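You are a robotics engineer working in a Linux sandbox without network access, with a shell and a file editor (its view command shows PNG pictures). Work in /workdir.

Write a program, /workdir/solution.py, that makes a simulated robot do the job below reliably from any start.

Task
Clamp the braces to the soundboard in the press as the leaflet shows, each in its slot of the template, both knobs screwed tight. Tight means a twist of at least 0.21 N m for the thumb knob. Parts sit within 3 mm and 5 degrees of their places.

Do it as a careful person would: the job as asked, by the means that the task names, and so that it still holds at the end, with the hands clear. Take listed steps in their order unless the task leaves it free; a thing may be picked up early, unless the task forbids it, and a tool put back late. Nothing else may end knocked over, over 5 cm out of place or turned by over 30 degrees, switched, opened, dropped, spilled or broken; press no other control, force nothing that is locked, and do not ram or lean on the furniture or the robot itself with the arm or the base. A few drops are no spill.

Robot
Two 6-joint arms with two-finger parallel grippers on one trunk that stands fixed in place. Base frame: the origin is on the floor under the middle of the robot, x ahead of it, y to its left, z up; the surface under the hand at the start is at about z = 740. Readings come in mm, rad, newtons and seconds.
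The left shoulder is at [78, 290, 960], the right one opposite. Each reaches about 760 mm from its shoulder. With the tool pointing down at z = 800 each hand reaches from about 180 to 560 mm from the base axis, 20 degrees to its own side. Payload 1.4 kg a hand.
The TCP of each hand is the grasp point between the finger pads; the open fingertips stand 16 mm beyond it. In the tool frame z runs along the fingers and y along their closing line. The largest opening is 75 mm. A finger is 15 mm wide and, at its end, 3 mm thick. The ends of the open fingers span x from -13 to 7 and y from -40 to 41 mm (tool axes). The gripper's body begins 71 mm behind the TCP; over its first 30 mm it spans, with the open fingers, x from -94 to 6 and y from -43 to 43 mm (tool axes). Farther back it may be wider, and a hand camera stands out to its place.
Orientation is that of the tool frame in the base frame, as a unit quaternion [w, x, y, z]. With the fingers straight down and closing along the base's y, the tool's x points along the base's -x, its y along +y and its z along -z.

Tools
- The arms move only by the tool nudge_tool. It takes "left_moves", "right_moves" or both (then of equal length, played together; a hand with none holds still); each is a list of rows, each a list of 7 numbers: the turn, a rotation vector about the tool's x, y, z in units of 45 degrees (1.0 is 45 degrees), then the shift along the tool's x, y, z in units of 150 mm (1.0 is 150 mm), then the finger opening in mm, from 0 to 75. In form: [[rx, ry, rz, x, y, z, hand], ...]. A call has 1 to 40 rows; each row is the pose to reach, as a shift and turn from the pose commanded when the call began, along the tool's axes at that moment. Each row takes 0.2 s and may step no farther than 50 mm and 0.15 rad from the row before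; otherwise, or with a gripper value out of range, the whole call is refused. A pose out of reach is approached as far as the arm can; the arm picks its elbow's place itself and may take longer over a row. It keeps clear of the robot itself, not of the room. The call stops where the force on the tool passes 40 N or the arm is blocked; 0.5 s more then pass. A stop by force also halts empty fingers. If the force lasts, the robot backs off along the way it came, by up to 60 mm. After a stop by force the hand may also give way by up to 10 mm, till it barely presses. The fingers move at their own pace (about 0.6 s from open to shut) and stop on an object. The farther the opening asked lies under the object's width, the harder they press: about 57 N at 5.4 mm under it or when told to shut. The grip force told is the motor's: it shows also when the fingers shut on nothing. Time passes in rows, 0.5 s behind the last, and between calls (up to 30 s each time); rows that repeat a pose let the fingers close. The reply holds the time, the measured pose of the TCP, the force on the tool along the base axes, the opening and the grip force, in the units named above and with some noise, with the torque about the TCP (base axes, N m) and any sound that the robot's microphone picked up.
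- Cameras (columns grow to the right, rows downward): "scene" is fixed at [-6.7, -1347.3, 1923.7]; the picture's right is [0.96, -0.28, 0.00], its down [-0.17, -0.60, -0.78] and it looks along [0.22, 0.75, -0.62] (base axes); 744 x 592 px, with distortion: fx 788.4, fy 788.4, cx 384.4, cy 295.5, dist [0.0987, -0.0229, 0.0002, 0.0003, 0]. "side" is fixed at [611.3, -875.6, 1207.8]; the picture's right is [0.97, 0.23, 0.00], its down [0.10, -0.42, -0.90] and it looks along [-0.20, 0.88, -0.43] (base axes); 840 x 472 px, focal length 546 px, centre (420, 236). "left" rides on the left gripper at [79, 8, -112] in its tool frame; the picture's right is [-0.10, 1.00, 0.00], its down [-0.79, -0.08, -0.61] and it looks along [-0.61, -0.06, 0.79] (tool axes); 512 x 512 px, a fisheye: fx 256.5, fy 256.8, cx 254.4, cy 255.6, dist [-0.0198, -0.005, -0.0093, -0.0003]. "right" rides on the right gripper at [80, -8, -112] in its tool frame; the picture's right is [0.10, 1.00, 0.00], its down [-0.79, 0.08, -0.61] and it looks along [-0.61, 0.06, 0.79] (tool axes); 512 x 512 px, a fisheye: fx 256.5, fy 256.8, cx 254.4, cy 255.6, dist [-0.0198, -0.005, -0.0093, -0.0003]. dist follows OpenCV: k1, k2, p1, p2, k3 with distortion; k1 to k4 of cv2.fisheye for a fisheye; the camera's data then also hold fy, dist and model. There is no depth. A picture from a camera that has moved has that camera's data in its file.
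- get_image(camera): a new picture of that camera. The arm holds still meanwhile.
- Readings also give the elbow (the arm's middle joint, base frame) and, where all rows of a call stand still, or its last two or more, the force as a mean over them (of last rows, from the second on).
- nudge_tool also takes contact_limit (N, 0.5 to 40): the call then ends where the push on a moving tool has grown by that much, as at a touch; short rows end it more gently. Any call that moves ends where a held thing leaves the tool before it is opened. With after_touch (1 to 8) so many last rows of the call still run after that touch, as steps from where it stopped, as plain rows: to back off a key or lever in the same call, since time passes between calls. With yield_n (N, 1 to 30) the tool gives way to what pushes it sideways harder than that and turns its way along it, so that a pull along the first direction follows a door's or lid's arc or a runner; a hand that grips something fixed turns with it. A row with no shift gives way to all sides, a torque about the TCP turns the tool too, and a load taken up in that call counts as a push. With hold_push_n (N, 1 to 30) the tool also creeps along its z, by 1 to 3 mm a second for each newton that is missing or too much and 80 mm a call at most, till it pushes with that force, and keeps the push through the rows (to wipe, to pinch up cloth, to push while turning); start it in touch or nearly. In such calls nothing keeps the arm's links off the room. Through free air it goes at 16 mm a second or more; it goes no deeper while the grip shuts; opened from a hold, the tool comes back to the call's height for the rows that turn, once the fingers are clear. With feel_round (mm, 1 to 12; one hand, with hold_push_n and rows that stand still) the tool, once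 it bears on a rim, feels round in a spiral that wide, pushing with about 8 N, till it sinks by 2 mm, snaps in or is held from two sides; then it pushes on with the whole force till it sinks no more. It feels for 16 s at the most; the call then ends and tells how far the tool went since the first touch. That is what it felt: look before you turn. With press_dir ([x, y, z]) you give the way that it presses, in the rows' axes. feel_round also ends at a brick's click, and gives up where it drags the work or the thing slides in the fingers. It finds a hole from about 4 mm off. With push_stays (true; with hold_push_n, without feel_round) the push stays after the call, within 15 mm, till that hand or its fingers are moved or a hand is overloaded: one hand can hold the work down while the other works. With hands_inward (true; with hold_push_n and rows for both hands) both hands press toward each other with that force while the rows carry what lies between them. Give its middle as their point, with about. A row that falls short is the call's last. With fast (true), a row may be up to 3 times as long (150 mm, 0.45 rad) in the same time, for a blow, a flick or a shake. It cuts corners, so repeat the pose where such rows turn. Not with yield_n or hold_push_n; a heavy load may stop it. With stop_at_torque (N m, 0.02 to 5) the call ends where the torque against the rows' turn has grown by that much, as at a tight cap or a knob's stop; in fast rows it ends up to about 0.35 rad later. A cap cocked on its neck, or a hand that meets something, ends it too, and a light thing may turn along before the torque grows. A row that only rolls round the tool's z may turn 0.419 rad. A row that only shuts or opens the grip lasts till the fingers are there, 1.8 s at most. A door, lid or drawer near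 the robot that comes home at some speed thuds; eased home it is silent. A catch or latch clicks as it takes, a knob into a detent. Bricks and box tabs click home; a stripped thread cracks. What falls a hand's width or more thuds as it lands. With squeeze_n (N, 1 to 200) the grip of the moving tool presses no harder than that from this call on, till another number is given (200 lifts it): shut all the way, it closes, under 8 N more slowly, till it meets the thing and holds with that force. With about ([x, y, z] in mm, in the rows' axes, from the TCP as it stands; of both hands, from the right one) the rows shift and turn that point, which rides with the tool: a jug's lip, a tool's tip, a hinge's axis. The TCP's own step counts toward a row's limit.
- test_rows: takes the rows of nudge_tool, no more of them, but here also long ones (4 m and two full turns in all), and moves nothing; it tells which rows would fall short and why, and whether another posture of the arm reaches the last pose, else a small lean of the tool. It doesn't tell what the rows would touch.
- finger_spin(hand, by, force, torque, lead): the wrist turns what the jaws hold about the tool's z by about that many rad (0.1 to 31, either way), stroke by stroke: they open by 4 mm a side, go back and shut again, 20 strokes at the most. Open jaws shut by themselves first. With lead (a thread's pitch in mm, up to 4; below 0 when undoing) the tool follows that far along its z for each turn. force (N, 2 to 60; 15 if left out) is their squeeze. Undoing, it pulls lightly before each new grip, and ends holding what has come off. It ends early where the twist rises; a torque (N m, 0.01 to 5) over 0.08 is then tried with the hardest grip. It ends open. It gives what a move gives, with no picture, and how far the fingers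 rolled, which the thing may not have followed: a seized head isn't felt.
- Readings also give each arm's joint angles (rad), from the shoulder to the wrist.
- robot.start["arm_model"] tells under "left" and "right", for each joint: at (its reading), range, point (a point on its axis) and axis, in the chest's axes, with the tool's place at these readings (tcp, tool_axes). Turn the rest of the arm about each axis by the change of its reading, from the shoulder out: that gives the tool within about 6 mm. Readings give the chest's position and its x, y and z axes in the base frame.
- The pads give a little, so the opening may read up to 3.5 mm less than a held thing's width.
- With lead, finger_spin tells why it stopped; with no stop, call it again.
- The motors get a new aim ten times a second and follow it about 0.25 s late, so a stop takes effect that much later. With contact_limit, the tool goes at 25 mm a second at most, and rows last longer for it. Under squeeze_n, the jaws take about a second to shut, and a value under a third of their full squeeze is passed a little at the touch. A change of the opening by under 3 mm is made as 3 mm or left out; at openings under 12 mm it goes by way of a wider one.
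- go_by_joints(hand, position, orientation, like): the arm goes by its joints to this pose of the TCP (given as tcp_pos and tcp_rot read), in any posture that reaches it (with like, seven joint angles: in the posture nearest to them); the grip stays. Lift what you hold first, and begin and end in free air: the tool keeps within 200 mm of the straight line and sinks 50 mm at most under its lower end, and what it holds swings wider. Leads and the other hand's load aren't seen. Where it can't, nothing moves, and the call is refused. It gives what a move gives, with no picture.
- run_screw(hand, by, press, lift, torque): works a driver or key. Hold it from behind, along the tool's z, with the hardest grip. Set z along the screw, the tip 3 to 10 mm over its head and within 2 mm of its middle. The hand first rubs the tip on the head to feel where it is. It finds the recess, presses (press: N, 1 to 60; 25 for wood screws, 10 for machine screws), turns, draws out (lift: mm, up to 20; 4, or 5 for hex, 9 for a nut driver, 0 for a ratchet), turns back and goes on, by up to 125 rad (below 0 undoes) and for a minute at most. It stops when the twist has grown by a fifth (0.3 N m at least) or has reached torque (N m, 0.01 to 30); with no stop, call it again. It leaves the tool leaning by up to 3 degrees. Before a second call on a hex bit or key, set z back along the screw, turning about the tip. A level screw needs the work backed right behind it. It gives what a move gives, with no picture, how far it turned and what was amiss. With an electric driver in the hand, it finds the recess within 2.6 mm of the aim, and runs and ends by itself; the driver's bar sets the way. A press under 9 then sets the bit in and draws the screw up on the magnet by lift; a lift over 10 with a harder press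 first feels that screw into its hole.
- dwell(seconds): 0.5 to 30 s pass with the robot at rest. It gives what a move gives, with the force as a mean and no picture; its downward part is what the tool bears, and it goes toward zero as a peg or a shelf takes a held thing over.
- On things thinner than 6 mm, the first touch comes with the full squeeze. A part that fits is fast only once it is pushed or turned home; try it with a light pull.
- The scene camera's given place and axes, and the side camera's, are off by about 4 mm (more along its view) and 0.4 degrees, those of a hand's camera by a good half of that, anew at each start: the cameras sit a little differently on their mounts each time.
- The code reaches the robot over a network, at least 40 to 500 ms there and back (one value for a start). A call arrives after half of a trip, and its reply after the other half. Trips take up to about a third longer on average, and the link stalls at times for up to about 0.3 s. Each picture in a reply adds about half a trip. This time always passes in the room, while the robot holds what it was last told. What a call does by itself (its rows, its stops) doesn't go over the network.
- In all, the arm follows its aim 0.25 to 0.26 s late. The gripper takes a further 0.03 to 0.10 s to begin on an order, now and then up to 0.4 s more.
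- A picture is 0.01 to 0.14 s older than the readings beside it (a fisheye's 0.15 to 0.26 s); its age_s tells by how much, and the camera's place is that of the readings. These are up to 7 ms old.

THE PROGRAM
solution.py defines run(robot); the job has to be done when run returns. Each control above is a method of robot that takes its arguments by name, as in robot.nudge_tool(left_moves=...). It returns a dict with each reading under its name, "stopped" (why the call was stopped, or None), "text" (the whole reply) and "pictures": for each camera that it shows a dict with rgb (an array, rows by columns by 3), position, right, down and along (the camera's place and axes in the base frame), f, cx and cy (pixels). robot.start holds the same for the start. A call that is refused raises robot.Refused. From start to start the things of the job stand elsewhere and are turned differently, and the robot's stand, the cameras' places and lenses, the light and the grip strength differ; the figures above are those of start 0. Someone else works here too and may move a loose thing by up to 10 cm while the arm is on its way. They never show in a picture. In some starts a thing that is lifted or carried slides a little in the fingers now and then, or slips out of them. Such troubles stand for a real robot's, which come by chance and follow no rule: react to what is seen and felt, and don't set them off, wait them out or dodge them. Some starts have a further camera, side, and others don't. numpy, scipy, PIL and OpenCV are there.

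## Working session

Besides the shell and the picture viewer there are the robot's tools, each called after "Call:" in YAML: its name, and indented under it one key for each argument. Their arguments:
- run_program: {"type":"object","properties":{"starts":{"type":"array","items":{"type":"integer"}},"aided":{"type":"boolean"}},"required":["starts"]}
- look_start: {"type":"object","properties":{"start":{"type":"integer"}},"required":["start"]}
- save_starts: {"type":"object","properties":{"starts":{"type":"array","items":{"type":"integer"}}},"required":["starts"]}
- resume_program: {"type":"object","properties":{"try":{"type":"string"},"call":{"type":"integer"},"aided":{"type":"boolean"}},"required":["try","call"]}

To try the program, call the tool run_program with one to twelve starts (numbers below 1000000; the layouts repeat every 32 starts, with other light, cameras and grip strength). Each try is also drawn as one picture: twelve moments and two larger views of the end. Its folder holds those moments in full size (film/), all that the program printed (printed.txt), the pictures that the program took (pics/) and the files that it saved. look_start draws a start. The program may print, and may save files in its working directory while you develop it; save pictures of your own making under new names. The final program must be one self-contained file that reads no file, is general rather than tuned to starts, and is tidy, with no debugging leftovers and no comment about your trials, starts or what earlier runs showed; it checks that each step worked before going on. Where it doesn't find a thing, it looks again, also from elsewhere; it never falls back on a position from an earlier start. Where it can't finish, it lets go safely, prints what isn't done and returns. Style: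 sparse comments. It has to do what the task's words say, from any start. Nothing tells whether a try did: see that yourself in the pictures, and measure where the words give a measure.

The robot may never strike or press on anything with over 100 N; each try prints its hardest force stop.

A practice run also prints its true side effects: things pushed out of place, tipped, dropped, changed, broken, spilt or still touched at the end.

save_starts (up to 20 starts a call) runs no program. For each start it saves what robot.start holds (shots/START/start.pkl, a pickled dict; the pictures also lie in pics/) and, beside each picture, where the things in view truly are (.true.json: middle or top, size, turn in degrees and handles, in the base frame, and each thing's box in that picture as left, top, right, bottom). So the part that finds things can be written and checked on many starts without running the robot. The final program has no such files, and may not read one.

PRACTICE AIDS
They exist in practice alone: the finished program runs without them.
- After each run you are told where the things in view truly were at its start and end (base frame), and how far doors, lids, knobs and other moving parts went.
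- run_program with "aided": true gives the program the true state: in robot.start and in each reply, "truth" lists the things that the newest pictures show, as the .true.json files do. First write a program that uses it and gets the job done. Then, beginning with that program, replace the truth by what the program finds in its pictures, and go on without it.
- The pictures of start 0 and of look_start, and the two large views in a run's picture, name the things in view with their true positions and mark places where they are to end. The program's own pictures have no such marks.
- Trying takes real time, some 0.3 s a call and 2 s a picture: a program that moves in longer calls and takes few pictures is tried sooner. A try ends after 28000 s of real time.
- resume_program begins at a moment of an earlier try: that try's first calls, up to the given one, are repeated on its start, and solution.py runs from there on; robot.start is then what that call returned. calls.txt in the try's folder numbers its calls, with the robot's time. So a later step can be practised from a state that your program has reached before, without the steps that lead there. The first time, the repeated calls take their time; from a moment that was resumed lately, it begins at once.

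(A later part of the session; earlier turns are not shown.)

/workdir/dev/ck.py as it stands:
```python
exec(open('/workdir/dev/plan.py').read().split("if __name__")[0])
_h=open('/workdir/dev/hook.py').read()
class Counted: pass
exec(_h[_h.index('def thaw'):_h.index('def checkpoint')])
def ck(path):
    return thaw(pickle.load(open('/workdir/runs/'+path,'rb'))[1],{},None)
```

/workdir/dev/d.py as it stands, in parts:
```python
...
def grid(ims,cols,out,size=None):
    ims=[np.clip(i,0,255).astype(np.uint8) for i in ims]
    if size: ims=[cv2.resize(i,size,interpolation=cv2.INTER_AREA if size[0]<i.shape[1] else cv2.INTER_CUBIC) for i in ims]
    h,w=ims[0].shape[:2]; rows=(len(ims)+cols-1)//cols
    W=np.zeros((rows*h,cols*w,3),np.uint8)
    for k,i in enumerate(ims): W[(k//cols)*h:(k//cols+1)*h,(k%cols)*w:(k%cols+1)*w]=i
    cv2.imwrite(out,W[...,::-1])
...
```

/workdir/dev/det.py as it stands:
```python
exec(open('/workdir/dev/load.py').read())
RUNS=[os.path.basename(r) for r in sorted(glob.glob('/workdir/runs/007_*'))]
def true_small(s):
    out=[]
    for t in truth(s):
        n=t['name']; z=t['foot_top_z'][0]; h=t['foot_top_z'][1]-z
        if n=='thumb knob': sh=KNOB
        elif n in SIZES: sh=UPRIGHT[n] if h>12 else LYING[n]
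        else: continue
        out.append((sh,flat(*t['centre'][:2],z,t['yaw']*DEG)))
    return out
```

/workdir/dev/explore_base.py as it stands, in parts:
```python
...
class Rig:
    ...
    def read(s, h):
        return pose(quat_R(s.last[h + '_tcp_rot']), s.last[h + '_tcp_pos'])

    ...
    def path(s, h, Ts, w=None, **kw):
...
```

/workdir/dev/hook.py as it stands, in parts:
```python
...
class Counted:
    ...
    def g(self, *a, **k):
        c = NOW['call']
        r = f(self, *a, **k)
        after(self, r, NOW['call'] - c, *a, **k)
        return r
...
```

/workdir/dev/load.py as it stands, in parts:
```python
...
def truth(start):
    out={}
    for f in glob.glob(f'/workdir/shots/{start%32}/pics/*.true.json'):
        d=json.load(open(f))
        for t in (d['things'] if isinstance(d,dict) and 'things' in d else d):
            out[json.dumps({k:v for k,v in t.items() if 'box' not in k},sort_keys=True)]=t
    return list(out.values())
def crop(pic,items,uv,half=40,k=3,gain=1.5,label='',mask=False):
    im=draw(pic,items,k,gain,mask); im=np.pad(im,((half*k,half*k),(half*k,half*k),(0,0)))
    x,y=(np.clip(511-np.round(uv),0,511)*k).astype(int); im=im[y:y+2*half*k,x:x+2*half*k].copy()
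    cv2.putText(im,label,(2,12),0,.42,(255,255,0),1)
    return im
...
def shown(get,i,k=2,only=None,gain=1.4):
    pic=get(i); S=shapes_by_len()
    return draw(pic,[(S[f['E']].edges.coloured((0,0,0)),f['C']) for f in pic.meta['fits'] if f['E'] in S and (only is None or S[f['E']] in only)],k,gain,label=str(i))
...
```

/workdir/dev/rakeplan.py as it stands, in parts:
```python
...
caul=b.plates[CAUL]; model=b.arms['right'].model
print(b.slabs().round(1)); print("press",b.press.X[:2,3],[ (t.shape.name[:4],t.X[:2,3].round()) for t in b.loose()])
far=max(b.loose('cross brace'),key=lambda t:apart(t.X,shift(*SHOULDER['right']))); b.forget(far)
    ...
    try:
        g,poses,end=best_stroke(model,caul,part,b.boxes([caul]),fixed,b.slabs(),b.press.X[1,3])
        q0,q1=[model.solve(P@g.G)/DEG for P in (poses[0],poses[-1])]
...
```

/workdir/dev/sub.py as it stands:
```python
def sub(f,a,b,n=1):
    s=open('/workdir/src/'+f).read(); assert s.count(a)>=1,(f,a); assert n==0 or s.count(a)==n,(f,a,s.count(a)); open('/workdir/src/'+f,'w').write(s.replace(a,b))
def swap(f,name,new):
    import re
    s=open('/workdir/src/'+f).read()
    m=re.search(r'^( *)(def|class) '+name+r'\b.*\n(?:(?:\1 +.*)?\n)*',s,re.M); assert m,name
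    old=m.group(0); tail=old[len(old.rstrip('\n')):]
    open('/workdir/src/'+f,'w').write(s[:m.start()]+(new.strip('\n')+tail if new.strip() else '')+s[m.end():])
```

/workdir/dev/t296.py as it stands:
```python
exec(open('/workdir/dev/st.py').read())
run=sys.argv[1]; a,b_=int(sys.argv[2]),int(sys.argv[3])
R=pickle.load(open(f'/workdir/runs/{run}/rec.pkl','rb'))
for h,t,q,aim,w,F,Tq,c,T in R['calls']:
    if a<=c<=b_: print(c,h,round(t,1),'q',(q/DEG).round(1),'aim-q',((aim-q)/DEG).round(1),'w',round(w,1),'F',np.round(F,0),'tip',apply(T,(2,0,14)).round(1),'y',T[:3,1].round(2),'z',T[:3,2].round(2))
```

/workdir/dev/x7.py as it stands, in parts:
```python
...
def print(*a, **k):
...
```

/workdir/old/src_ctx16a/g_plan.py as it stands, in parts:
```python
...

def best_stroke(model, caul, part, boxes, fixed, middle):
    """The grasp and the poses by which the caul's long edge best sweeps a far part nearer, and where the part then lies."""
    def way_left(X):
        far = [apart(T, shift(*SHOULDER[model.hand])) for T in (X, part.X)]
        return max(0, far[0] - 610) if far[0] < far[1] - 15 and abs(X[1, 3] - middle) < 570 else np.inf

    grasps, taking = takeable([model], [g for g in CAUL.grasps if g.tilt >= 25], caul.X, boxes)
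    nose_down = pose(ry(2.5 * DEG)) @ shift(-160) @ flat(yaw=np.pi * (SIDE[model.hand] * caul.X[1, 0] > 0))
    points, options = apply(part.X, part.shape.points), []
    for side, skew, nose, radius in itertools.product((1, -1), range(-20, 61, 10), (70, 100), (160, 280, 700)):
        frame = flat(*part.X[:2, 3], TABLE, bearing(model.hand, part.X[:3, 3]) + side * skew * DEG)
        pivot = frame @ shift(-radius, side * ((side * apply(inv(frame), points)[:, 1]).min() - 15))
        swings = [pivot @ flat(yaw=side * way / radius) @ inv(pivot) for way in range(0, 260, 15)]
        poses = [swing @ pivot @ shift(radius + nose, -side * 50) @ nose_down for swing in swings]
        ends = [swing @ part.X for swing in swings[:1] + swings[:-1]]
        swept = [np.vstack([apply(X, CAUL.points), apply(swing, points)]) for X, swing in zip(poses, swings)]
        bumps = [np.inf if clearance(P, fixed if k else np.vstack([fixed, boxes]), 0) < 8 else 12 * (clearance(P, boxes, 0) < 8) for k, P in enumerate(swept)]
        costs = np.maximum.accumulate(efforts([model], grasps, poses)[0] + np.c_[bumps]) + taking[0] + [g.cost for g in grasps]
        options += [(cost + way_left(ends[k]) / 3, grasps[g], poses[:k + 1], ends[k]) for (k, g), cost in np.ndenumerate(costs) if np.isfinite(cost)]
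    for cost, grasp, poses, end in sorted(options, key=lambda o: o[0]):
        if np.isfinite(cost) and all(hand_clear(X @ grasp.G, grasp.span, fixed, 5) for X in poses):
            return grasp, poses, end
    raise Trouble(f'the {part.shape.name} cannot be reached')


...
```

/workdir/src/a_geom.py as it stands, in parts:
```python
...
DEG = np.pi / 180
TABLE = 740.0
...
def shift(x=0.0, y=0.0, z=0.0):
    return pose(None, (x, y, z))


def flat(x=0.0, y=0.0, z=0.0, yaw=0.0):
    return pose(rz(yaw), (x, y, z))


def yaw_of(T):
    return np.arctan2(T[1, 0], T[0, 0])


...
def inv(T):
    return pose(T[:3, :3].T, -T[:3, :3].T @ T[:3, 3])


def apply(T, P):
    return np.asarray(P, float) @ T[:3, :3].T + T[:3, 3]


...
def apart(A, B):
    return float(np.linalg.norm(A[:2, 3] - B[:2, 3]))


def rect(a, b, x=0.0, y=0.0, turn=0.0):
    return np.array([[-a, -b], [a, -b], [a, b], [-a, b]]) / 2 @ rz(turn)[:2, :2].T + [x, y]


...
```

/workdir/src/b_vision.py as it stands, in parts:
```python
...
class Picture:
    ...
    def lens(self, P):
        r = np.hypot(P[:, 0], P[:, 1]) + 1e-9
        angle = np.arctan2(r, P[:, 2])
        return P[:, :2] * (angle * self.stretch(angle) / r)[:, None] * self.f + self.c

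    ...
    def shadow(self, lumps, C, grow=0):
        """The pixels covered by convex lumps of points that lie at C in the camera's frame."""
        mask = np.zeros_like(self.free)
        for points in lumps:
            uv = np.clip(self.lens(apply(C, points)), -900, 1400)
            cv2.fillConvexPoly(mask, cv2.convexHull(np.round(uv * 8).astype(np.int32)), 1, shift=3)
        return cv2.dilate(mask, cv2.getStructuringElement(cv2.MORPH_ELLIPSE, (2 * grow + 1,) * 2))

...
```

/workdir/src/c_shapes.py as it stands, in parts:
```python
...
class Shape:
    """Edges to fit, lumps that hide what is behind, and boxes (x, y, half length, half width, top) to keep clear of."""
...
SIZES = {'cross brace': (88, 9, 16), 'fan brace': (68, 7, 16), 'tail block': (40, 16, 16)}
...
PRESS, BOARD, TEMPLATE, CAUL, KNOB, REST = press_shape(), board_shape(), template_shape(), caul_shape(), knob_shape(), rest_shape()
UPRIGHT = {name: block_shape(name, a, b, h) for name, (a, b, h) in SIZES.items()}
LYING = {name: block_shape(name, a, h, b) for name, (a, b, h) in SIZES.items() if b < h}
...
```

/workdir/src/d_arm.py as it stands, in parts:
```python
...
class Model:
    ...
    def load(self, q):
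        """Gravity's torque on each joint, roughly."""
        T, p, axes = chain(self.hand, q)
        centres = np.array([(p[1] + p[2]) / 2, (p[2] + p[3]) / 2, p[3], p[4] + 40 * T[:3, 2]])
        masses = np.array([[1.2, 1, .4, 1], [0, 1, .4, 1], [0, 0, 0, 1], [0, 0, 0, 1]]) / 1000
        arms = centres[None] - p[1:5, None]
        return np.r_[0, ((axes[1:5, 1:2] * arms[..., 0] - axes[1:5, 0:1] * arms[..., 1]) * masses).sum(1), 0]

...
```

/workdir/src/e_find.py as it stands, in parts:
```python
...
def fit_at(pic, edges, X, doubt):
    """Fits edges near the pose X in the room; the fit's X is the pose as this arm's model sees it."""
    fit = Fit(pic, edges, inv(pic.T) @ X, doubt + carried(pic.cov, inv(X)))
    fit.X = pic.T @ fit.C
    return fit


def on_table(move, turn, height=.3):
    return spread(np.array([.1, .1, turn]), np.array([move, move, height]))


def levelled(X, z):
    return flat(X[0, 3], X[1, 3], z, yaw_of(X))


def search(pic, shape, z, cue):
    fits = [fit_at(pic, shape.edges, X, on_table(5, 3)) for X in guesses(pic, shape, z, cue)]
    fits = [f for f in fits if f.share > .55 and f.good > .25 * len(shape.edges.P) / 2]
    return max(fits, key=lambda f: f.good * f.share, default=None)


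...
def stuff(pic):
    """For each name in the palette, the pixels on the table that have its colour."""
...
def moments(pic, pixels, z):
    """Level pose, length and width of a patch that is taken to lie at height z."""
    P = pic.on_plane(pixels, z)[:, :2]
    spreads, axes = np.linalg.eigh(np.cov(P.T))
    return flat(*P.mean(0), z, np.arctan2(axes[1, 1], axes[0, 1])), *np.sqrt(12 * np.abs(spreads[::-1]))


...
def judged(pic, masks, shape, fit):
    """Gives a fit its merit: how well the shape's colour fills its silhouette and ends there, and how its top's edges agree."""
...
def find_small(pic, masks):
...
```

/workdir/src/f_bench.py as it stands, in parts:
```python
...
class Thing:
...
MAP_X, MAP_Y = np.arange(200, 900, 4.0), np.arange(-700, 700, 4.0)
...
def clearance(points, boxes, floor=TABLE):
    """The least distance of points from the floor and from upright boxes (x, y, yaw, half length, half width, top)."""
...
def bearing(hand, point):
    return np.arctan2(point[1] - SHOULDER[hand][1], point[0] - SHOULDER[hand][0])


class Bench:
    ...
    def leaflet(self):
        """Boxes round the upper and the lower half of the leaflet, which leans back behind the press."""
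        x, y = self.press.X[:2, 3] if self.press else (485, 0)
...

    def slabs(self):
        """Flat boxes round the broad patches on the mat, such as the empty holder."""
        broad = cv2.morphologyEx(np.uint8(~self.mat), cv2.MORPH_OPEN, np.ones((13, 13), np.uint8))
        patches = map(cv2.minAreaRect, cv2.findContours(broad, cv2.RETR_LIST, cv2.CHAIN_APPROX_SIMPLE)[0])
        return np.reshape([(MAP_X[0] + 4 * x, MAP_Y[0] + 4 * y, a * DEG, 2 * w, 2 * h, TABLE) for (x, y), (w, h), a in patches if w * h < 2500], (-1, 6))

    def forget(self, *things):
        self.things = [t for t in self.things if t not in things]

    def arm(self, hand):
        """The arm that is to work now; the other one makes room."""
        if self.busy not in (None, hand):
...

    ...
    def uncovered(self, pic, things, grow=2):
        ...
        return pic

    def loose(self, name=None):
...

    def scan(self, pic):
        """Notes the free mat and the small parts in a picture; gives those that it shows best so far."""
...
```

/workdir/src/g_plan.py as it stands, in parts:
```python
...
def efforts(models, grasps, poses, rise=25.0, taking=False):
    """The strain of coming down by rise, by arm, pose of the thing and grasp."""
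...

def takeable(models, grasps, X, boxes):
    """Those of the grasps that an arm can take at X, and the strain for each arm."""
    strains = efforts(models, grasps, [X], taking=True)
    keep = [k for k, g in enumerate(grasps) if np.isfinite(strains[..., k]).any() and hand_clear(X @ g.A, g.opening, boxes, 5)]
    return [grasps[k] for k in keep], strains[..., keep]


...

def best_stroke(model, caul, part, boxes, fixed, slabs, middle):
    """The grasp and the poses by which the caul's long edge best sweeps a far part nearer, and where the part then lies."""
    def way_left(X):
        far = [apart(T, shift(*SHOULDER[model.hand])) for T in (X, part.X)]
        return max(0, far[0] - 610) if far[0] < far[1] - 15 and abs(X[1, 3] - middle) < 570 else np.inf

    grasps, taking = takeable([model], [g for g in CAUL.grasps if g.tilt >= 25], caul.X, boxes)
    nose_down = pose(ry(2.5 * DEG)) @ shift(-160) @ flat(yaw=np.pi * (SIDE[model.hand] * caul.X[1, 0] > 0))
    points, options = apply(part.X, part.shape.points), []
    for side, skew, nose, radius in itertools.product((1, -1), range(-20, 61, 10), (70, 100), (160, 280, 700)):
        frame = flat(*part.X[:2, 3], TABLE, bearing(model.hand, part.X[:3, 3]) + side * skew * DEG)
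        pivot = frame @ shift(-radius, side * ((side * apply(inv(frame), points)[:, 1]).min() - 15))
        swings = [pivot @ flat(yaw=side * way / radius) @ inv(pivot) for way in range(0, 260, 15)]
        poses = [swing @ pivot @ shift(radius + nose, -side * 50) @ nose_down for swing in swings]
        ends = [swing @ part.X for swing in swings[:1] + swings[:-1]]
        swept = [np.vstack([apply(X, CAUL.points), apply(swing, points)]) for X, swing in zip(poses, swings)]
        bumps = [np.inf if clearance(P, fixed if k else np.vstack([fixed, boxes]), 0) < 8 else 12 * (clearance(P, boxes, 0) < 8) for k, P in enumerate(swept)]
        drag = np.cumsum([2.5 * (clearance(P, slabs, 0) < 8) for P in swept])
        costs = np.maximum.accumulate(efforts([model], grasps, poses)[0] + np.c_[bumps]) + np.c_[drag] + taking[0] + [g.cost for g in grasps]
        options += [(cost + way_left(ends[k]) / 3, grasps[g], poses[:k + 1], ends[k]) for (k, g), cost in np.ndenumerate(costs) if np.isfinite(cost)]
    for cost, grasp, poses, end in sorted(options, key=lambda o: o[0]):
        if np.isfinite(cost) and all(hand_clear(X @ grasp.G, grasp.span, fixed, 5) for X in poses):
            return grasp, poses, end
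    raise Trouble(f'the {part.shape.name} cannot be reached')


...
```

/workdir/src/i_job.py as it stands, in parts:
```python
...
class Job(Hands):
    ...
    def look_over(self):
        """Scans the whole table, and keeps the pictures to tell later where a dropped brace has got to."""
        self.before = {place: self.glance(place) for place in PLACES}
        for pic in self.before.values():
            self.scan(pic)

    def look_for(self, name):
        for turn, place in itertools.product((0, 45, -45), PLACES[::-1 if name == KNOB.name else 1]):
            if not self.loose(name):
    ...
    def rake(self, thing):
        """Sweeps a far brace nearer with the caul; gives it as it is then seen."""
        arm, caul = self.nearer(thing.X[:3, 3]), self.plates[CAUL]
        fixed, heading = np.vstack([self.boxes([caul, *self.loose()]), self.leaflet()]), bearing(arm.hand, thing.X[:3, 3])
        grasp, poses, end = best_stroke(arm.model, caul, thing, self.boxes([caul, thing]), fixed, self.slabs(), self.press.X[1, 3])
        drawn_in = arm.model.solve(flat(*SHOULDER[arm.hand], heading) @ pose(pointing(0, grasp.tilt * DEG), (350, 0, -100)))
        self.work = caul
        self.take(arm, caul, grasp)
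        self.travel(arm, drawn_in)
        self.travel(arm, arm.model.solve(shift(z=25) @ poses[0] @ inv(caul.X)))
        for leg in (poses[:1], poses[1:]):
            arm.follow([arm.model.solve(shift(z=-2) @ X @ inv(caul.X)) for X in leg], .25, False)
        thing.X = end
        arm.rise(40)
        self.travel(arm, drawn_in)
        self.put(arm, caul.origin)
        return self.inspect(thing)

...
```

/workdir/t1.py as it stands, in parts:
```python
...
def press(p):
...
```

View /tmp/a.png

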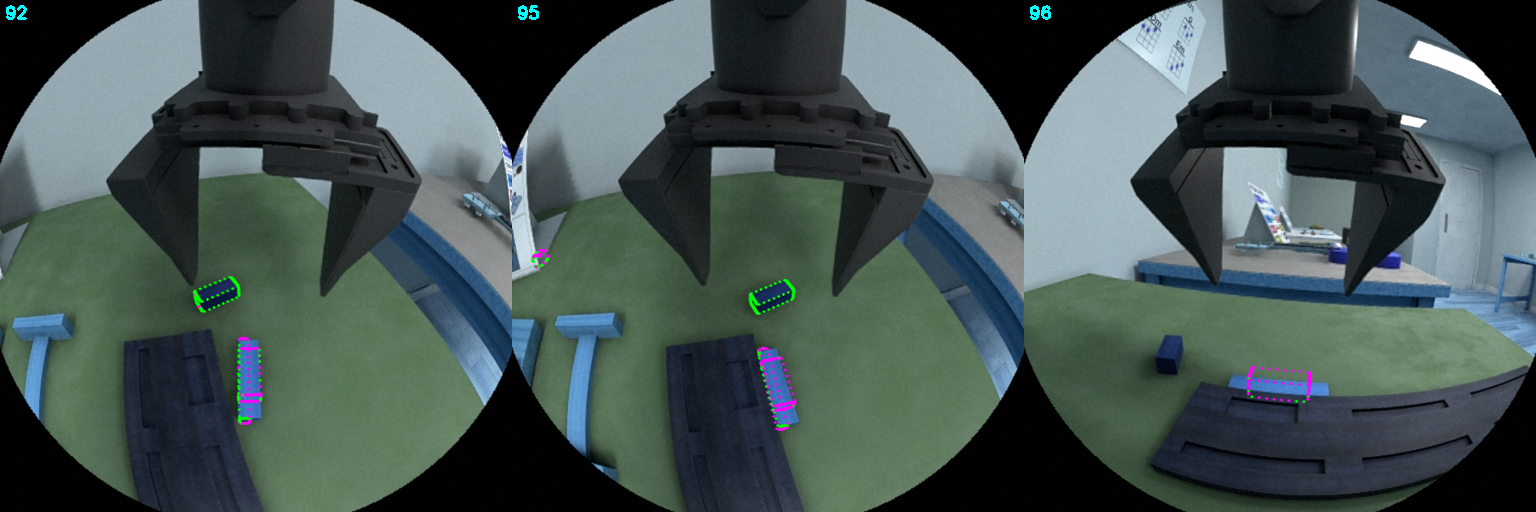

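```bash
cd /workdir; cat > /tmp/e.py <<'EOF'
exec(open('dev/sub.py').read())
s=open('src/f_bench.py').read()
a=s.index('    def slabs(self):'); b=s.index('    def forget(self')
open('src/f_bench.py','w').write(s[:a]+'''    def find_holder(self):
        """Notes the holder, a broad patch on the mat."""
        broad = cv2.morphologyEx(np.uint8(~self.mat), cv2.MORPH_OPEN, np.ones((13, 13), np.uint8))
        for (x, y), (w, h), angle in map(cv2.minAreaRect, cv2.findContours(broad, cv2.RETR_LIST, cv2.CHAIN_APPROX_SIMPLE)[0]):
            if 60 < max(w, h) < 85 and min(w, h) < 28:
                self.things.append(Thing(HOLDER, flat(MAP_X[0] + 4 * x, MAP_Y[0] + 4 * y, TABLE, (angle + 90 * (h > w)) * DEG)))

'''+s[b:])
sub('c_shapes.py', "UPRIGHT = {", "HOLDER = Shape('holder', None, [], [(0, 0, 144, 35, 6)], rect(300, 80), 6)\nUPRIGHT = {")
sub('i_job.py', """            self.scan(pic)

    def look_for""", """            self.scan(pic)
        self.find_holder()

    def look_for""")
sub('i_job.py', """        fixed, heading = np.vstack([self.boxes([caul, *self.loose()]), self.leaflet()]), bearing(arm.hand, thing.X[:3, 3])
        grasp, poses, end = best_stroke(arm.model, caul, thing, self.boxes([caul, thing]), fixed, self.slabs(), self.press.X[1, 3])
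""", """        fixed, heading = np.vstack([self.boxes([caul, *self.loose()]), self.leaflet()]), bearing(arm.hand, thing.X[:3, 3])
        grasp, poses, end = best_stroke(arm.model, caul, thing, self.boxes([caul, thing]), fixed, self.press.X[1, 3])
""")
sub('g_plan.py', "def best_stroke(model, caul, part, boxes, fixed, slabs, middle):", "def best_stroke(model, caul, part, boxes, fixed, middle):")
sub('g_plan.py', """    points, options = apply(part.X, part.shape.points), []
""", """    points, options, low = apply(part.X, part.shape.points), [], TABLE + HOLDER.top
    flats, boxes, fixed = boxes[boxes[:, 5] <= low], boxes[boxes[:, 5] > low], fixed[fixed[:, 5] > low]
""")
sub('g_plan.py', "2.5 * (clearance(P, slabs, 0) < 8)", "2.5 * (clearance(P, flats, 0) < 4)")
sub('g_plan.py', """    strains = efforts(models, grasps, [X], taking=True)
    keep""", """    X = shift(z=max(0, TABLE - X[2, 3])) @ X
    strains = efforts(models, grasps, [X], taking=True)
    keep""")
EOF
python /tmp/e.py; ./mk.sh x7; sed -i 's/fixed,b.slabs(),b.press/fixed,b.press/; s/^print(b.slabs().round(1)); /b.find_holder(); /' dev/rakeplan.py
cat > dev/thold.py <<'EOF'
exec(open('/workdir/dev/st.py').read())
for d in sorted(sum([glob.glob(f'/workdir/runs/{r}_start*') for r in sys.argv[1:]],[])):
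    run=d.split('/')[-1]
    if not os.path.exists(d+'/ck_5.pkl'): continue
    b=ck(run+'/ck_5.pkl'); n=len(b.things)
    before=[len(takeable(b.models,t.shape.grasps,t.X,b.boxes([t]))[0]) for t in b.loose()]
    b.find_holder()
    after=[len(takeable(b.models,t.shape.grasps,t.X,b.boxes([t]))[0]) for t in b.loose()]
    print(run,[((t.X[:2,3]-b.press.X[:2,3]).round(),round(yaw_of(t.X)/DEG)) for t in b.things[n:]],[(t.shape.name,t.shape.top,x,y) for t,x,y in zip(b.loose(),before,after) if x!=y])
EOF
python dev/thold.py 056 052 049; python dev/rakeplan.py 052_start286/ck_5.pkl 3 | grep -v '|'
```

```text
2358 solution.py
049_start192 [(array([ -71., -402.]), 2)] []
049_start196 [(array([ -83., -387.]), 180)] []
049_start216 [(array([ -83., -398.]), 180)] []
049_start217 [(array([ -78., -396.]), 180)] []
049_start226 [(array([ -77., -395.]), 1)] []
049_start227 [(array([ -83., -398.]), 180)] []
049_start230 [(array([ -78., -393.]), 180)] []
049_start231 [(array([ -77., -397.]), 180)] []
049_start233 [(array([ -79., -394.]), 180)] []
049_start234 [(array([ -86., -392.]), 180)] []
049_start236 [(array([-108., -392.]), 180)] []
049_start238 [(array([ -77., -391.]), 180)] []
052_start271 [(array([ -71., -399.]), 180)] []
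052_start272 [(array([ -78., -395.]), 180)] []
052_start275 [(array([ -78., -397.]), 180)] []
052_start277 [(array([ -46., -426.]), 180)] []
052_start278 [(array([ -81., -392.]), 180)] []
052_start279 [(array([ -90., -392.]), 180)] []
052_start282 [(array([ -88., -388.]), 178)] []
052_start283 [(array([-278.,  517.]), 90), (array([ -90., -385.]), 180)] []
052_start284 [(array([ -78., -395.]), 180)] []
052_start285 [(array([ -99., -390.]), 177)] []
052_start286 [(array([ -88., -395.]), 180)] []
052_start287 [(array([ -90., -391.]), 179)] []
056_start289 [(array([ -74., -400.]), 180)] []
056_start292 [(array([ -81., -393.]), 180)] []
056_start293 [(array([ -87., -390.]), 180)] []
056_start296 [(array([ -77., -391.]), 180)] []
056_start299 [(array([ -71., -394.]), 180)] []
056_start300 [(array([ -92., -397.]), 180)] []
056_start301 [(array([ -83., -397.]), 180)] []
056_start305 [(array([ -92., -397.]), 175)] []
056_start306 [(array([ -82., -394.]), 180)] []
056_start308 [(array([ -78., -397.]), 180)] []
056_start312 [(array([ -83., -397.]), 180)] []
056_start313 [(array([ -75., -396.]), 180)] []
press [529.74 -14.97] [('fan ', array([ 284., -524.])), ('fan ', array([ 430., -535.])), ('cros', array([ 535., -548.])), ('fan ', array([ 677., -359.])), ('tail', array([ 278., -295.])), ('cros', array([ 740., -485.])), ('knob', array([619., 185.])), ('knob', array([461., 510.]))]
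[ 789. -430.] r 741 off -20 -> [ 710. -236.] r 653 tilt 50 x -70 n 16 [-28.  69.  51.  16.  63. -27.] [-15.  50.  89.   0.  59. -32.] loose -3 1.2s
[ 741. -552.] r 726 off -10 -> [ 666. -345.] r 608 tilt 50 x -45 n 17 [-32.  66.  58.   7.  74. -14.] [-24.  67.  53.  31.  49. -53.] loose -4 1.3s
[ 825. -506.] r 793 off -11 -> [ 794. -269.] r 734 tilt 50 x -70 n 18 [-28.  71.  49.  12.  73. -15.] [-11.  57.  77.  -1.  70. -18.] loose -3 1.2s
```

```bash
cd /workdir; cat > /tmp/e.py <<'EOF'
exec(open('dev/sub.py').read())
sub('f_bench.py', "if 60 < max(w, h) < 85 and min(w, h) < 28:", "if 60 < max(w, h) < 85 and min(w, h) < 28 and x > 25:")
EOF
python /tmp/e.py; grep -n "" runs/056_start292/log.txt | grep -v patch | sed -n '/done fan brace 3/,/done tail/p' | cut -c1-200;  grep -n "" runs/056_start299/log.txt | sed -n '/done putting on the right/,$p' | cut -c1-200; sed -n 1,8p runs/056_start313/log.txt
```

```text
109:[714s c409 p105] done fan brace 3 real 520
110:[724s c413 p106] scan [ 591. -256.] ['tail16@754,-248 0.57']
111:[732s c417 p107] ## Trouble: the tail block is not where it was
112:[742s c423 p108] press [588.97  36.46] 89.6 [0.89] []
113:[745s c425 p109] scan [ 536. -268.] ['tail16@753,-243 0.76']
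114:[745s c425 p109] again tail block [  -0.     -0.      1.44  753.62 -248.17  740.99] []
115:[748s c428 p110] scan [ 594. -255.] ['tail16@754,-247 0.54']
116:[769s c439 p112] took @401,-48 lean 0 caul right tilt 50 [-70.     0.    19.12] span 22 width 21.7 calls 11
117:[811s c454 p112] put [  0.     0.     1.64 394.65  32.73 740.  ]
118:[817s c457 p113] scan [ 572. -245.] ['tail16@738,-221 0.54']
119:[823s c460 p114] ## Trouble: the tail block is not where it was
120:[833s c466 p115] press [589.16  36.23] 89.6 [0.88] []
121:[836s c468 p116] scan [ 518. -245.] ['tail16@737,-219 0.73']
148:[888s c503 p131] again tail block [   0.     -0.      1.74  737.73 -220.81  739.97] []
149:[898s c507 p132] scan [ 578. -235.] ['tail16@736,-226 0.72']
150:[927s c520 p134] took @725,-221 lean 0 tail block right tilt 48 [ 0.    2.   12.05] span 41.2 width 38.8 calls 13
151:[939s c526 p134] put [   0.     0.     0.7  356.  -280.   740. ]
152:[944s c528 p135] ## Trouble: the tail block is not where it was
153:[953s c534 p136] press [589.09  35.95] 89.5 [0.88] []
154:[956s c536 p137] scan [ 308. -285.] ['tail16@361,-284 0.82']
172:[1027s c581 p152]    SEIZE True 16.1 tip [ 357. -285.  744.] low 1.5 tilt 0 open 40 []
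173:[1042s c589 p152] put [   0.     0.     1.4  356.  -216.   740. ]
174:[1042s c589 p152] again tail block [   0.     0.     0.7  356.  -280.   740. ] []
175:[1046s c591 p153] scan [ 324. -226.] ['tail16@351,-213 0.86']
176:[1062s c601 p155] took @354,-225 lean 0 tail block right tilt 30 [-6.    0.   12.73] span 16.0 width 14.7 calls 10
177:[1072s c606 p156]    keys [-0.73  0.43  1.39 -0.73  0.2   1.57] shares [0.86, 0.9, 0.17, 0.55, 0.94]
178:[1074s c608 p157]    keys [-1.17  1.41  0.4  -1.17  1.12  0.62] shares [0.75, 0.62, 0.24, 0.33, 0.89]
179:[1076s c609 p157]    sound [0.   0.01 0.46]
180:[1084s c615 p158]    mend 5 [0.24 0.38 0.14 0.02 0.   0.  ]
181:[1087s c618 p159]    mend 2 [-0.13 -0.23 -0.06  0.    0.    0.  ]
182:[1087s c619 p160]    keys [ 1.26  0.91 10.73  1.26  0.74 10.57] shares [0.91, 0.12, 0.14, 0.4, 0.91]
183:[1089s c620 p160]    rub True [-0.8 -0.7  3.7]: [-0.8 -0.7  3.7]
184:[1093s c621 p160]    rub True [-0.8 -0.7  3.7]: [-0.8  0.9  0.2]
185:[1093s c622 p161]    keys [-0.64  0.27  0.17 -0.64  0.52  0.23] shares [0.55, 0.07, 0.09, 0.08, 0.88]
186:[1100s c627 p162] proud tail block 0.1 [0.84, 0.97] []
187:[1100s c627 p162] done tail block 1 real 768
164:[1188s c638 p151] done putting on the right knob real 834
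165:[1212s c647 p152]    stroke left 30 46 -74 most 0.01 idle 0.09 calls 4
166:[1227s c653 p152]    stroke left 30 46 -74 most 0.00 idle 0.08 calls 4
167:[1241s c659 p152]    stroke left 30 46 -74 most 0.04 idle 0.09 calls 4
168:[1257s c666 p152]    stroke left 30 46 -74 most 0.00 idle 0.08 calls 4
169:[1270s c671 p152]    stroke left 30 46 -74 most 0.01 idle 0.09 calls 4
170:[1284s c677 p152]    stroke left 30 46 -74 most 0.00 idle 0.08 calls 4
171:[1299s c683 p152]    stroke left 30 46 -74 most 0.04 idle 0.09 calls 4
172:[1313s c689 p152]    stroke left 30 46 -74 most 0.05 idle 0.09 calls 4
173:[1329s c696 p152]    stroke left 30 46 -74 most 0.00 idle 0.09 calls 4
174:[1343s c702 p152]    stroke left 30 46 -74 most 0.00 idle 0.08 calls 4
175:[1358s c708 p152]    stroke left 30 46 -74 most 0.00 idle 0.08 calls 4
176:[1372s c714 p152]    stroke left 30 46 -74 most 0.02 idle 0.08 calls 4
177:[1386s c720 p152]    stroke left 30 46 -74 most 0.02 idle 0.09 calls 4
178:[1399s c725 p152]    stroke left 30 46 -74 most 0.00 idle 0.08 calls 4
179:[1412s c730 p152]    stroke left 30 46 -74 most 0.03 idle 0.09 calls 4
180:[1437s c743 p152]    stroke left 30 46 -74 most 0.03 idle 0.09 calls 11
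181:[1460s c755 p152]    stroke left 30 46 -74 most 0.02 idle 0.09 calls 11
182:[1484s c768 p152]    stroke left 30 46 -74 most 0.10 idle 0.09 calls 11
183:[1493s c774 p152]    stroke left 30 46 -74 most 0.34 idle 0.09 calls 4
184:[1498s c777 p153] proud knob 0.4 [0.9, 0.75] []
185:[1498s c777 p153] done tightening the left knob real 1112
186:[1524s c788 p154]    stroke right 50 71 -29 most 0.08 idle 0.12 calls 4
187:[1537s c794 p154]    stroke right 50 71 -29 most 0.04 idle 0.16 calls 4
188:[1550s c800 p154]    stroke right 50 71 -29 most 0.00 idle 0.15 calls 4
189:[1564s c807 p154]    stroke right 50 71 -29 most 0.04 idle 0.16 calls 4
190:[1578s c813 p154]    stroke right 50 71 -29 most 0.02 idle 0.16 calls 4
191:[1590s c819 p154]    stroke right 50 71 -29 most 0.02 idle 0.16 calls 4
192:[1604s c825 p154]    stroke right 50 71 -29 most 0.00 idle 0.16 calls 4
193:[1617s c831 p154]    stroke right 50 71 -29 most 0.00 idle 0.16 calls 4
194:[1630s c837 p154]    stroke right 50 71 -29 most 0.00 idle 0.15 calls 4
195:[1644s c844 p154]    stroke right 50 71 -29 most 0.00 idle 0.15 calls 4
196:[1660s c851 p154]    stroke right 50 71 -29 most 0.00 idle 0.15 calls 4
197:[1671s c856 p154]    stroke right 50 71 -29 most 0.00 idle 0.15 calls 4
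198:[1684s c862 p154]    stroke right 50 71 -29 most 0.00 idle 0.15 calls 4
199:[1695s c867 p154]    stroke right 50 71 -29 most 0.04 idle 0.15 calls 4
200:[1707s c872 p154]    stroke right 50 71 -29 most 0.00 idle 0.15 calls 4
201:[1718s c877 p154]    stroke right 50 71 -29 most 0.01 idle 0.16 calls 4
202:[1731s c883 p154]    stroke right 50 71 -29 most 0.03 idle 0.16 calls 4
203:[1746s c890 p154]    stroke right 50 71 -29 most 0.00 idle 0.16 calls 4
204:[1769s c903 p154]    stroke right 50 71 -29 most 0.01 idle 0.15 calls 10
205:[1775s c906 p154] ## Trouble: the fingers missed the knob
206:[1782s c911 p155] press [599.4   37.79] 98.4 [0.95] []
207:[1813s c928 p156]    stroke right 45 70 -30 most 0.00 idle 0.13 calls 10
208:[1834s c940 p156]    stroke right 45 70 -30 most 0.01 idle 0.13 calls 10
209:[1858s c953 p156]    stroke right 45 70 -30 most 0.03 idle 0.12 calls 10
210:[1880s c965 p156]    stroke right 45 70 -30 most 0.02 idle 0.12 calls 10
211:[1892s c974 p156]    stroke right 45 70 -30 most 0.34 idle 0.12 calls 6
212:[1898s c977 p157] proud knob -0.1 [0.95, 0.79] []
213:[1898s c977 p157] done tightening the right knob real 1472
214:[1928s c993 p158]    stroke left 30 46 -74 most 0.40 idle 0.09 calls 11
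215:[1933s c996 p159] proud knob 0.2 [0.9, 0.67] []
216:[1933s c996 p159] done rechecking the left knob real 1502
217:[1939s c999 p159] ## left: [] real 1504
[65s c34 p11] done finding the press real 40
[86s c42 p14] done finding the plates real 53
[110s c52 p16] took @440,226 lean 0 soundboard left tilt 5 [36.11 36.92 -4.07] span 30.6 width 31.2 calls 9
[122s c58 p16] put [  0.     0.     0.19 340.01 203.95 764.  ]
[140s c67 p17] ## Trouble: the fingers missed the soundboard
[150s c72 p18] again soundboard [  0.    -0.01  -0.11 342.07 215.72 767.52] []
[170s c82 p20] took @437,232 lean 0 soundboard left tilt 40 [91.96 16.73 -1.75] span 52.0 width 51.5 calls 10
[178s c85 p21]    mend 1 [ 0.26 -0.11  0.12 -0.3  -0.3   0.  ]
```

```bash
cd /workdir; cat > dev/t292.py <<'EOF'
exec(open('/workdir/dev/st.py').read())
R,get=load('056_start292')
out=[]
for i in (106,107,113,114,133,135):
    print(i,[(x['E'],round(x['share'],2),x['good']) for x in R['pics'][i]['fits']][-4:])
    out.append(shown(get,i,1,gain=1.8))
cv2.imwrite('/tmp/a.png',np.vstack([np.hstack(out[:3]),np.hstack(out[3:])])[...,::-1])
EOF
python dev/t292.py; python dev/t296.py 056_start299 900 907
```

```text
106 [(240, 0.15, 18), (170, 0.24, 20), (212, 0.15, 16), (212, 0.48, 51)]
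107 [(212, 0.42, 45)]
113 [(170, 0.24, 20), (212, 0.14, 15), (212, 0.42, 35)]
114 [(212, 0.38, 32)]
133 [(212, 0.79, 84)]
135 [(212, 0.34, 33)]
900 right 1763.3 q [ 29.9  65.4  50.4  33.1 131.9  48. ] aim-q [ -0.6  -5.   13.1 -15.8  -6.3 -10.4] w 28.3 F [-8. -6.  1.] tip [624.9 -94.2 800.2] y [ 0.49  0.87 -0.05] z [ 0.65 -0.41 -0.65]
901 right 1764.4 q [ 29.8  65.4  50.3  33.2 132.   47.9] aim-q [ 0.7  1.4 -0.6 -1.4  0.1  1.3] w 28.1 F [-3. -2. -1.] tip [625.6 -95.5 801. ] y [ 0.5   0.87 -0.05] z [ 0.65 -0.41 -0.64]
902 right 1765.4 q [ 29.7  65.4  50.   33.2 132.   47.9] aim-q [ 0.1  0.  -0.1 -0.1  0.3  0. ] w 44.2 F [-2. -2. -1.] tip [627.1 -95.3 803. ] y [ 0.5   0.87 -0.05] z [ 0.65 -0.41 -0.64]
903 right 1769.4 q [ 12.7  64.8  51.3  28.7  47.7 -44.3] aim-q [17.   0.6 -1.5  4.5 84.7 92.1] w 44.2 F [-7.  0.  1.] tip [633.7 -79.6 809.1] y [-0.95  0.32 -0.01] z [ 0.26  0.74 -0.62]
904 right 1771.2 q [ 12.9  64.7  50.9  30.1  48.  -44.7] aim-q [-1.   2.2 -1.2  1.5 -0.3 -1.1] w 44.2 F [-4. -0.  0.] tip [630.9 -79.8 809.6] y [-0.95  0.32 -0.  ] z [ 0.25  0.73 -0.63]
905 right 1773.1 q [ 13.   64.9  50.2  30.9  48.7 -44.8] aim-q [-0.3 -0.1  0.6 -0.3  1.1 -0.4] w 44.2 F [5. 0. 1.] tip [631.2 -80.2 809.6] y [-0.95  0.32 -0.01] z [ 0.25  0.73 -0.64]
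906 right 1774.7 q [ 13.3  64.8  50.1  31.7  47.3 -44.4] aim-q [-0.5  0.2  0.3 -0.8  2.9 -0.8] w 16.9 F [-1.  1.  1.] tip [625.5 -74.6 811.4] y [-0.95  0.31  0.02] z [ 0.23  0.74 -0.63]
907 right 1775.8 q [ 13.3  64.8  50.1  31.4  47.5 -44.4] aim-q [-0.4  0.1 -0.4 -0.5  1.5 -0.6] w 25.0 F [-4. -0. -1.] tip [626.8 -74.3 812.1] y [-0.95  0.31  0.01] z [ 0.23  0.74 -0.63]
```

View /tmp/a.png

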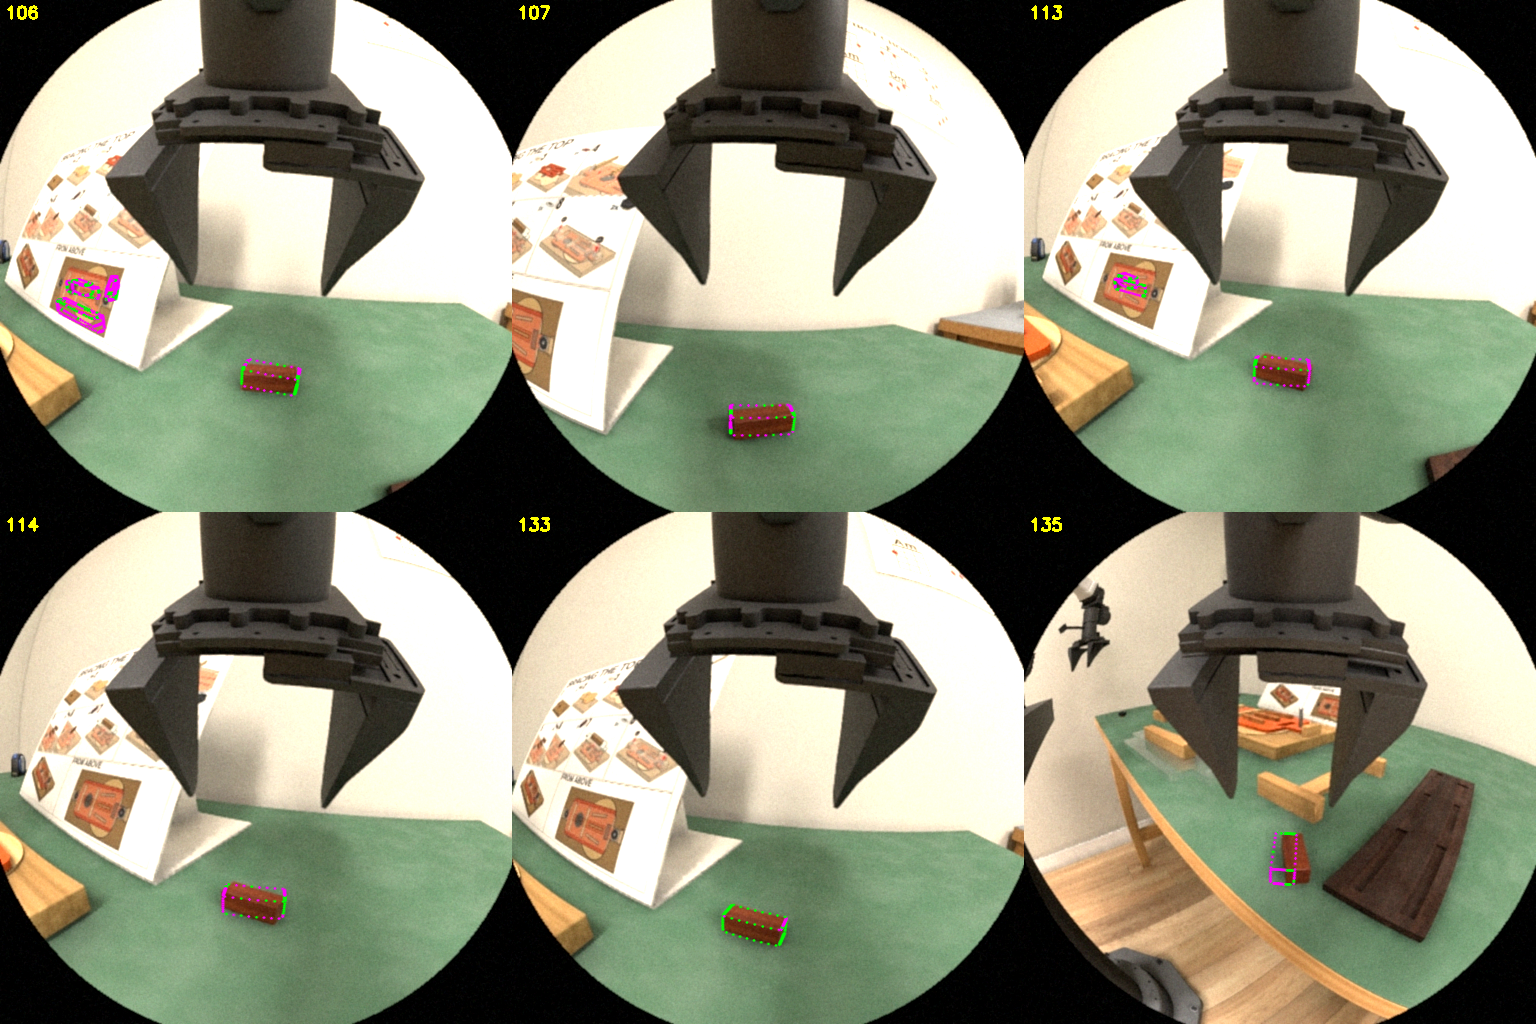

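```bash
cd /workdir; ls -t dev | head -70 | tr '\n' ' '; grep -l find_small dev/*.py; du -sh runs; df -h . | tail -1; ls runs | cut -d_ -f1 | uniq -c | tr '\n' ' '
```

```text
t292.py thold.py rakeplan.py t308.py tm3.py tm2.py tmount.py t296b.py t296.py x16.py hook.py matview.py t286b.py t286.py topview.py x15.py x7.py x14.py reach.py knobbase.py strayev.py stray2.py st.py strays.py drops.py x13.py caulset.py x11.py load.py ins.py plan.py ck.py checkset.py heldset.py x10.py gt.py x9.py sub.py x8.py tr.sh src_before_knobs x6.py x5.py dett.py det.py x4.py x2.py pfit.py x3.py lay.py x1.py e.py ex4.py parts_ba.pkl vis.py armdata.pkl mount.pkl press_ba.pkl d.py masks75.pkl ex3.py plot.py ex2.py explore_base.py ex1.py kin.py dev/dett.py
dev/t308.py
18G	runs
/dev/vda        252G   22G   60G  27% /
      1 003       2 004       1 005       1 006      12 007       2 008       3 009       4 010       3 011       2 012       1 013       1 014       1 015       1 016       1 017       1 018       1 019       1 020       1 021      12 022       1 023      12 024       3 025       1 026       1 027       1 028       1 029       1 030      12 031       1 032      12 033       3 034       1 035       1 036      12 037       1 039      12 040       4 041      10 042       8 043      12 044      10 045       1 046       8 047      12 048      12 049       8 050       5 051      12 052       1 053       1 054       6 055      12 056 
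```

```bash
cd /workdir; cat dev/dett.py | head -60; python - <<'EOF'
exec(open('/workdir/dev/st.py').read())
print(truth(4)[:3])
EOF
```

```text
exec(open('/workdir/dev/det.py').read())
import sys
bad=[];miss=[];n=0;t0=time.time();err=[]
for run in RUNS:
    R,get=load(run); s=int(run.split('start')[1]); TS=true_small(s); best={k:[] for k in range(len(TS))}
    big=[]
    for t in truth(s):
        sh={'spruce soundboard':BOARD,'orange template':TEMPLATE,'press base':PRESS,'clear caul':CAUL}.get(t['name'])
        if sh:
            X=flat(*t['centre'][:2],740 if sh is CAUL else 764,t['yaw']*DEG); big.append((sh,X))
            if sh in (BOARD,TEMPLATE): big.append((REST,X@shift(z=-24)))
    for i in range(11,len(R['pics'])):
        pic=get(i); masks=stuff(pic); n+=1
        for sh,X in big: pic=pic.without(pic.shadow(sh.lumps,inv(pic.T)@X,3))
        fits=find_small(pic,masks); got=set()
        for f in fits:
            k=min(range(len(TS)),key=lambda k:apart(TS[k][1],f.X)); d=apart(TS[k][1],f.X); dist=np.linalg.norm(f.C[:3,3])
            if d<36 and TS[k][0] is f.shape: best[k].append(f'{f.merit:.2f}/{d:.0f}'); got.add(k); err.append(d)
            else: bad.append(crop(pic,[(f.shape.edges,f.C)],pic.lens(f.C[None,:3,3])[0],50,2,1.4,f'{s}/{i} {f.shape.name[:3]}{f.shape.top} m{f.merit:.2f} d{d:.0f} {dist:.0f}',True))
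        for k,(sh,X) in enumerate(TS):
            C=inv(pic.T)@X; b=pic.shadow(sh.lumps,C)
            if k not in got and np.linalg.norm(C[:3,3])<430 and C[2,3]>100 and (b&pic.free).sum()>.7*b.sum()>0:
                miss.append(crop(pic,[],pic.lens(C[None,:3,3])[0],50,2,1.4,f'MISS {s}/{i} {sh.name[:3]}{sh.top} {np.linalg.norm(C[:3,3]):.0f}',True))
    print(s,' | '.join(f'{TS[k][0].name[:3]}{TS[k][0].top} '+','.join(v) for k,v in best.items()))
print(n,len(bad),len(miss),(time.time()-t0)/n,np.median(err))
grid((bad+miss)[:42],7,'/tmp/a.png')
[{'name': 'spruce soundboard', 'centre': [567.0, 320.0, 765.0], 'size': [288.0, 170.0, 2.0], 'yaw': -176.0, 'tilt': 0, 'foot_top_z': [764.0, 766.0], 'box': [155, 233, 243, 330]}, {'name': 'orange template', 'centre': [510.0, -219.0, 767.0], 'size': [288.0, 119.0, 7.0], 'yaw': 180.0, 'tilt': 0, 'foot_top_z': [764.0, 771.0], 'box': [5, 236, 61, 315]}, {'name': 'cross brace', 'centre': [472.0, -457.0, 748.0], 'size': [88.0, 9.0, 16.0], 'yaw': -96.0, 'tilt': 0, 'foot_top_z': [740.0, 756.0], 'box': [-8, 266, 4, 273]}]
```

```bash
cd /workdir; cat > dev/tscan.py <<'EOF'
exec(open('/workdir/dev/st.py').read())
import time
old_patch=fit_patch
def new_patch(pic,masks,shape,patch):
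    around = cv2.dilate(patch, np.ones((9, 9)))
    in_holder = shape.name in SIZES and (around & masks['holder']).sum() > 1.5 * (around & masks['mat']).sum()
    z, doubt = (TABLE + 4, 1.2) if in_holder else (TABLE, .4)
    goal = moments(pic, cv2.findNonZero(patch), z + shape.top / 2)[0]
    X = levelled(goal, z)
    for _ in range(3):
        body = pic.shadow(shape.lumps, inv(pic.T) @ X) & pic.free
        if body.sum() > 20:
            now = moments(pic, cv2.findNonZero(body), z + shape.top / 2)[0]
            turn = (yaw_of(goal) - yaw_of(now) + np.pi / 2) % np.pi - np.pi / 2
            X = shift(*goal[:3, 3] - now[:3, 3]) @ X @ flat(yaw=turn * (shape is not KNOB))
    fit=judged(pic, masks, shape, fit_at(pic, shape.edges, X, on_table(1.5, 2, doubt)))
    if fit.merit>.35 and fit.share<.7:
        fit=max([fit]+[judged(pic, masks, shape, fit_at(pic, shape.edges, X@N, on_table(1.5, 2, doubt))) for N in NUDGES],key=lambda f:f.merit)
    return fit
NUDGES=[flat(x,y,0,yaw*DEG) for x,y,yaw in ((0,0,9),(0,0,-9),(0,0,18),(0,0,-18),(0,5,0),(0,-5,0))]
rows=[]; T={0:0,1:0}; diff=[]
for d in sorted(sum([glob.glob(f'/workdir/runs/{r}_start*') for r in sys.argv[2:]],[])):
    run=d.split('/')[-1]; s=int(run.split('start')[1])
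    if not os.path.exists(d+'/ck_5.pkl'): continue
    R,get=load(run); L=open(d+'/log.txt').read().split('\n'); b=ck(run+'/ck_5.pkl')
    p5=int(re.search(r'p(\d+)\]',next(l for l in L if 'done finding the small' in l))[1])
    ids=sorted(set(range(p5-14,p5+1))|{int(re.search(r'p(\d+)\]',l)[1]) for l in L if '] scan' in l})
    TS=[t for t in truth(s) if 'brace' in t['name'] and 'holder' not in t['name'] or 'tail' in t['name'] or 'knob' in t['name']]
    for i in ids:
        pic=get(i); masks=stuff(pic); pic=b.uncovered(pic,[t for t in b.things if t not in b.loose()],3); res=[]
        for v,fp in enumerate((old_patch,new_patch)):
            fit_patch=fp; t0=time.time(); fits=find_small(pic,masks); T[v]+=time.time()-t0; res.append(fits)
            for f in fits:
                t=min(TS,key=lambda t:np.linalg.norm(t['centre'][:2]-f.X[:2,3])); dd=np.linalg.norm(t['centre'][:2]-f.X[:2,3])
                ok=dd<40 and f.shape.name in t['name'] and (f.shape.top<10)==(t['centre'][2]<746)
                e=0 if f.shape is KNOB else abs((yaw_of(f.X)/DEG-t['yaw']+90)%180-90)
                rows.append((v,dd<40,ok,e,f.merit,f.share))
        for v in (0,1):
            for f in res[v]:
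                if not any(apart(f.X,g.X)<14 and g.shape is f.shape for g in res[1-v]):
                    diff.append(crop(pic,[(f.shape.edges,f.C)],pic.lens(f.C[None,:3,3])[0],45,2,1.4,f'{"old new".split()[v]} {s}/{i} {f.shape.name[:3]}{f.shape.top} {f.merit:.2f}',True))
A=np.array(rows,float)
for v in (0,1):
    B=A[A[:,0]==v]; G=B[B[:,2]>0]
    print(v,'all',len(B),'near',B[:,1].sum(),'ok',len(G),'yaw>5',(G[:,3]>5).sum(),'yaw>8',(G[:,3]>8).sum(),'share<.55',(G[:,5]<.55).sum(),'time',round(T[v]),len(diff))
grid(diff[:48],8,sys.argv[1])
EOF
(python dev/tscan.py /tmp/a.png 056 & python dev/tscan.py /tmp/b.png 052; wait) 2>&1 | tail
```

```text
0 all 558 near 545.0 ok 542 yaw>5 15 yaw>8 7 share<.55 12 time 14 9
1 all 563 near 550.0 ok 544 yaw>5 10 yaw>8 4 share<.55 11 time 26 9
0 all 647 near 641.0 ok 635 yaw>5 37 yaw>8 30 share<.55 7 time 15 13
1 all 654 near 648.0 ok 642 yaw>5 34 yaw>8 26 share<.55 3 time 28 13
```

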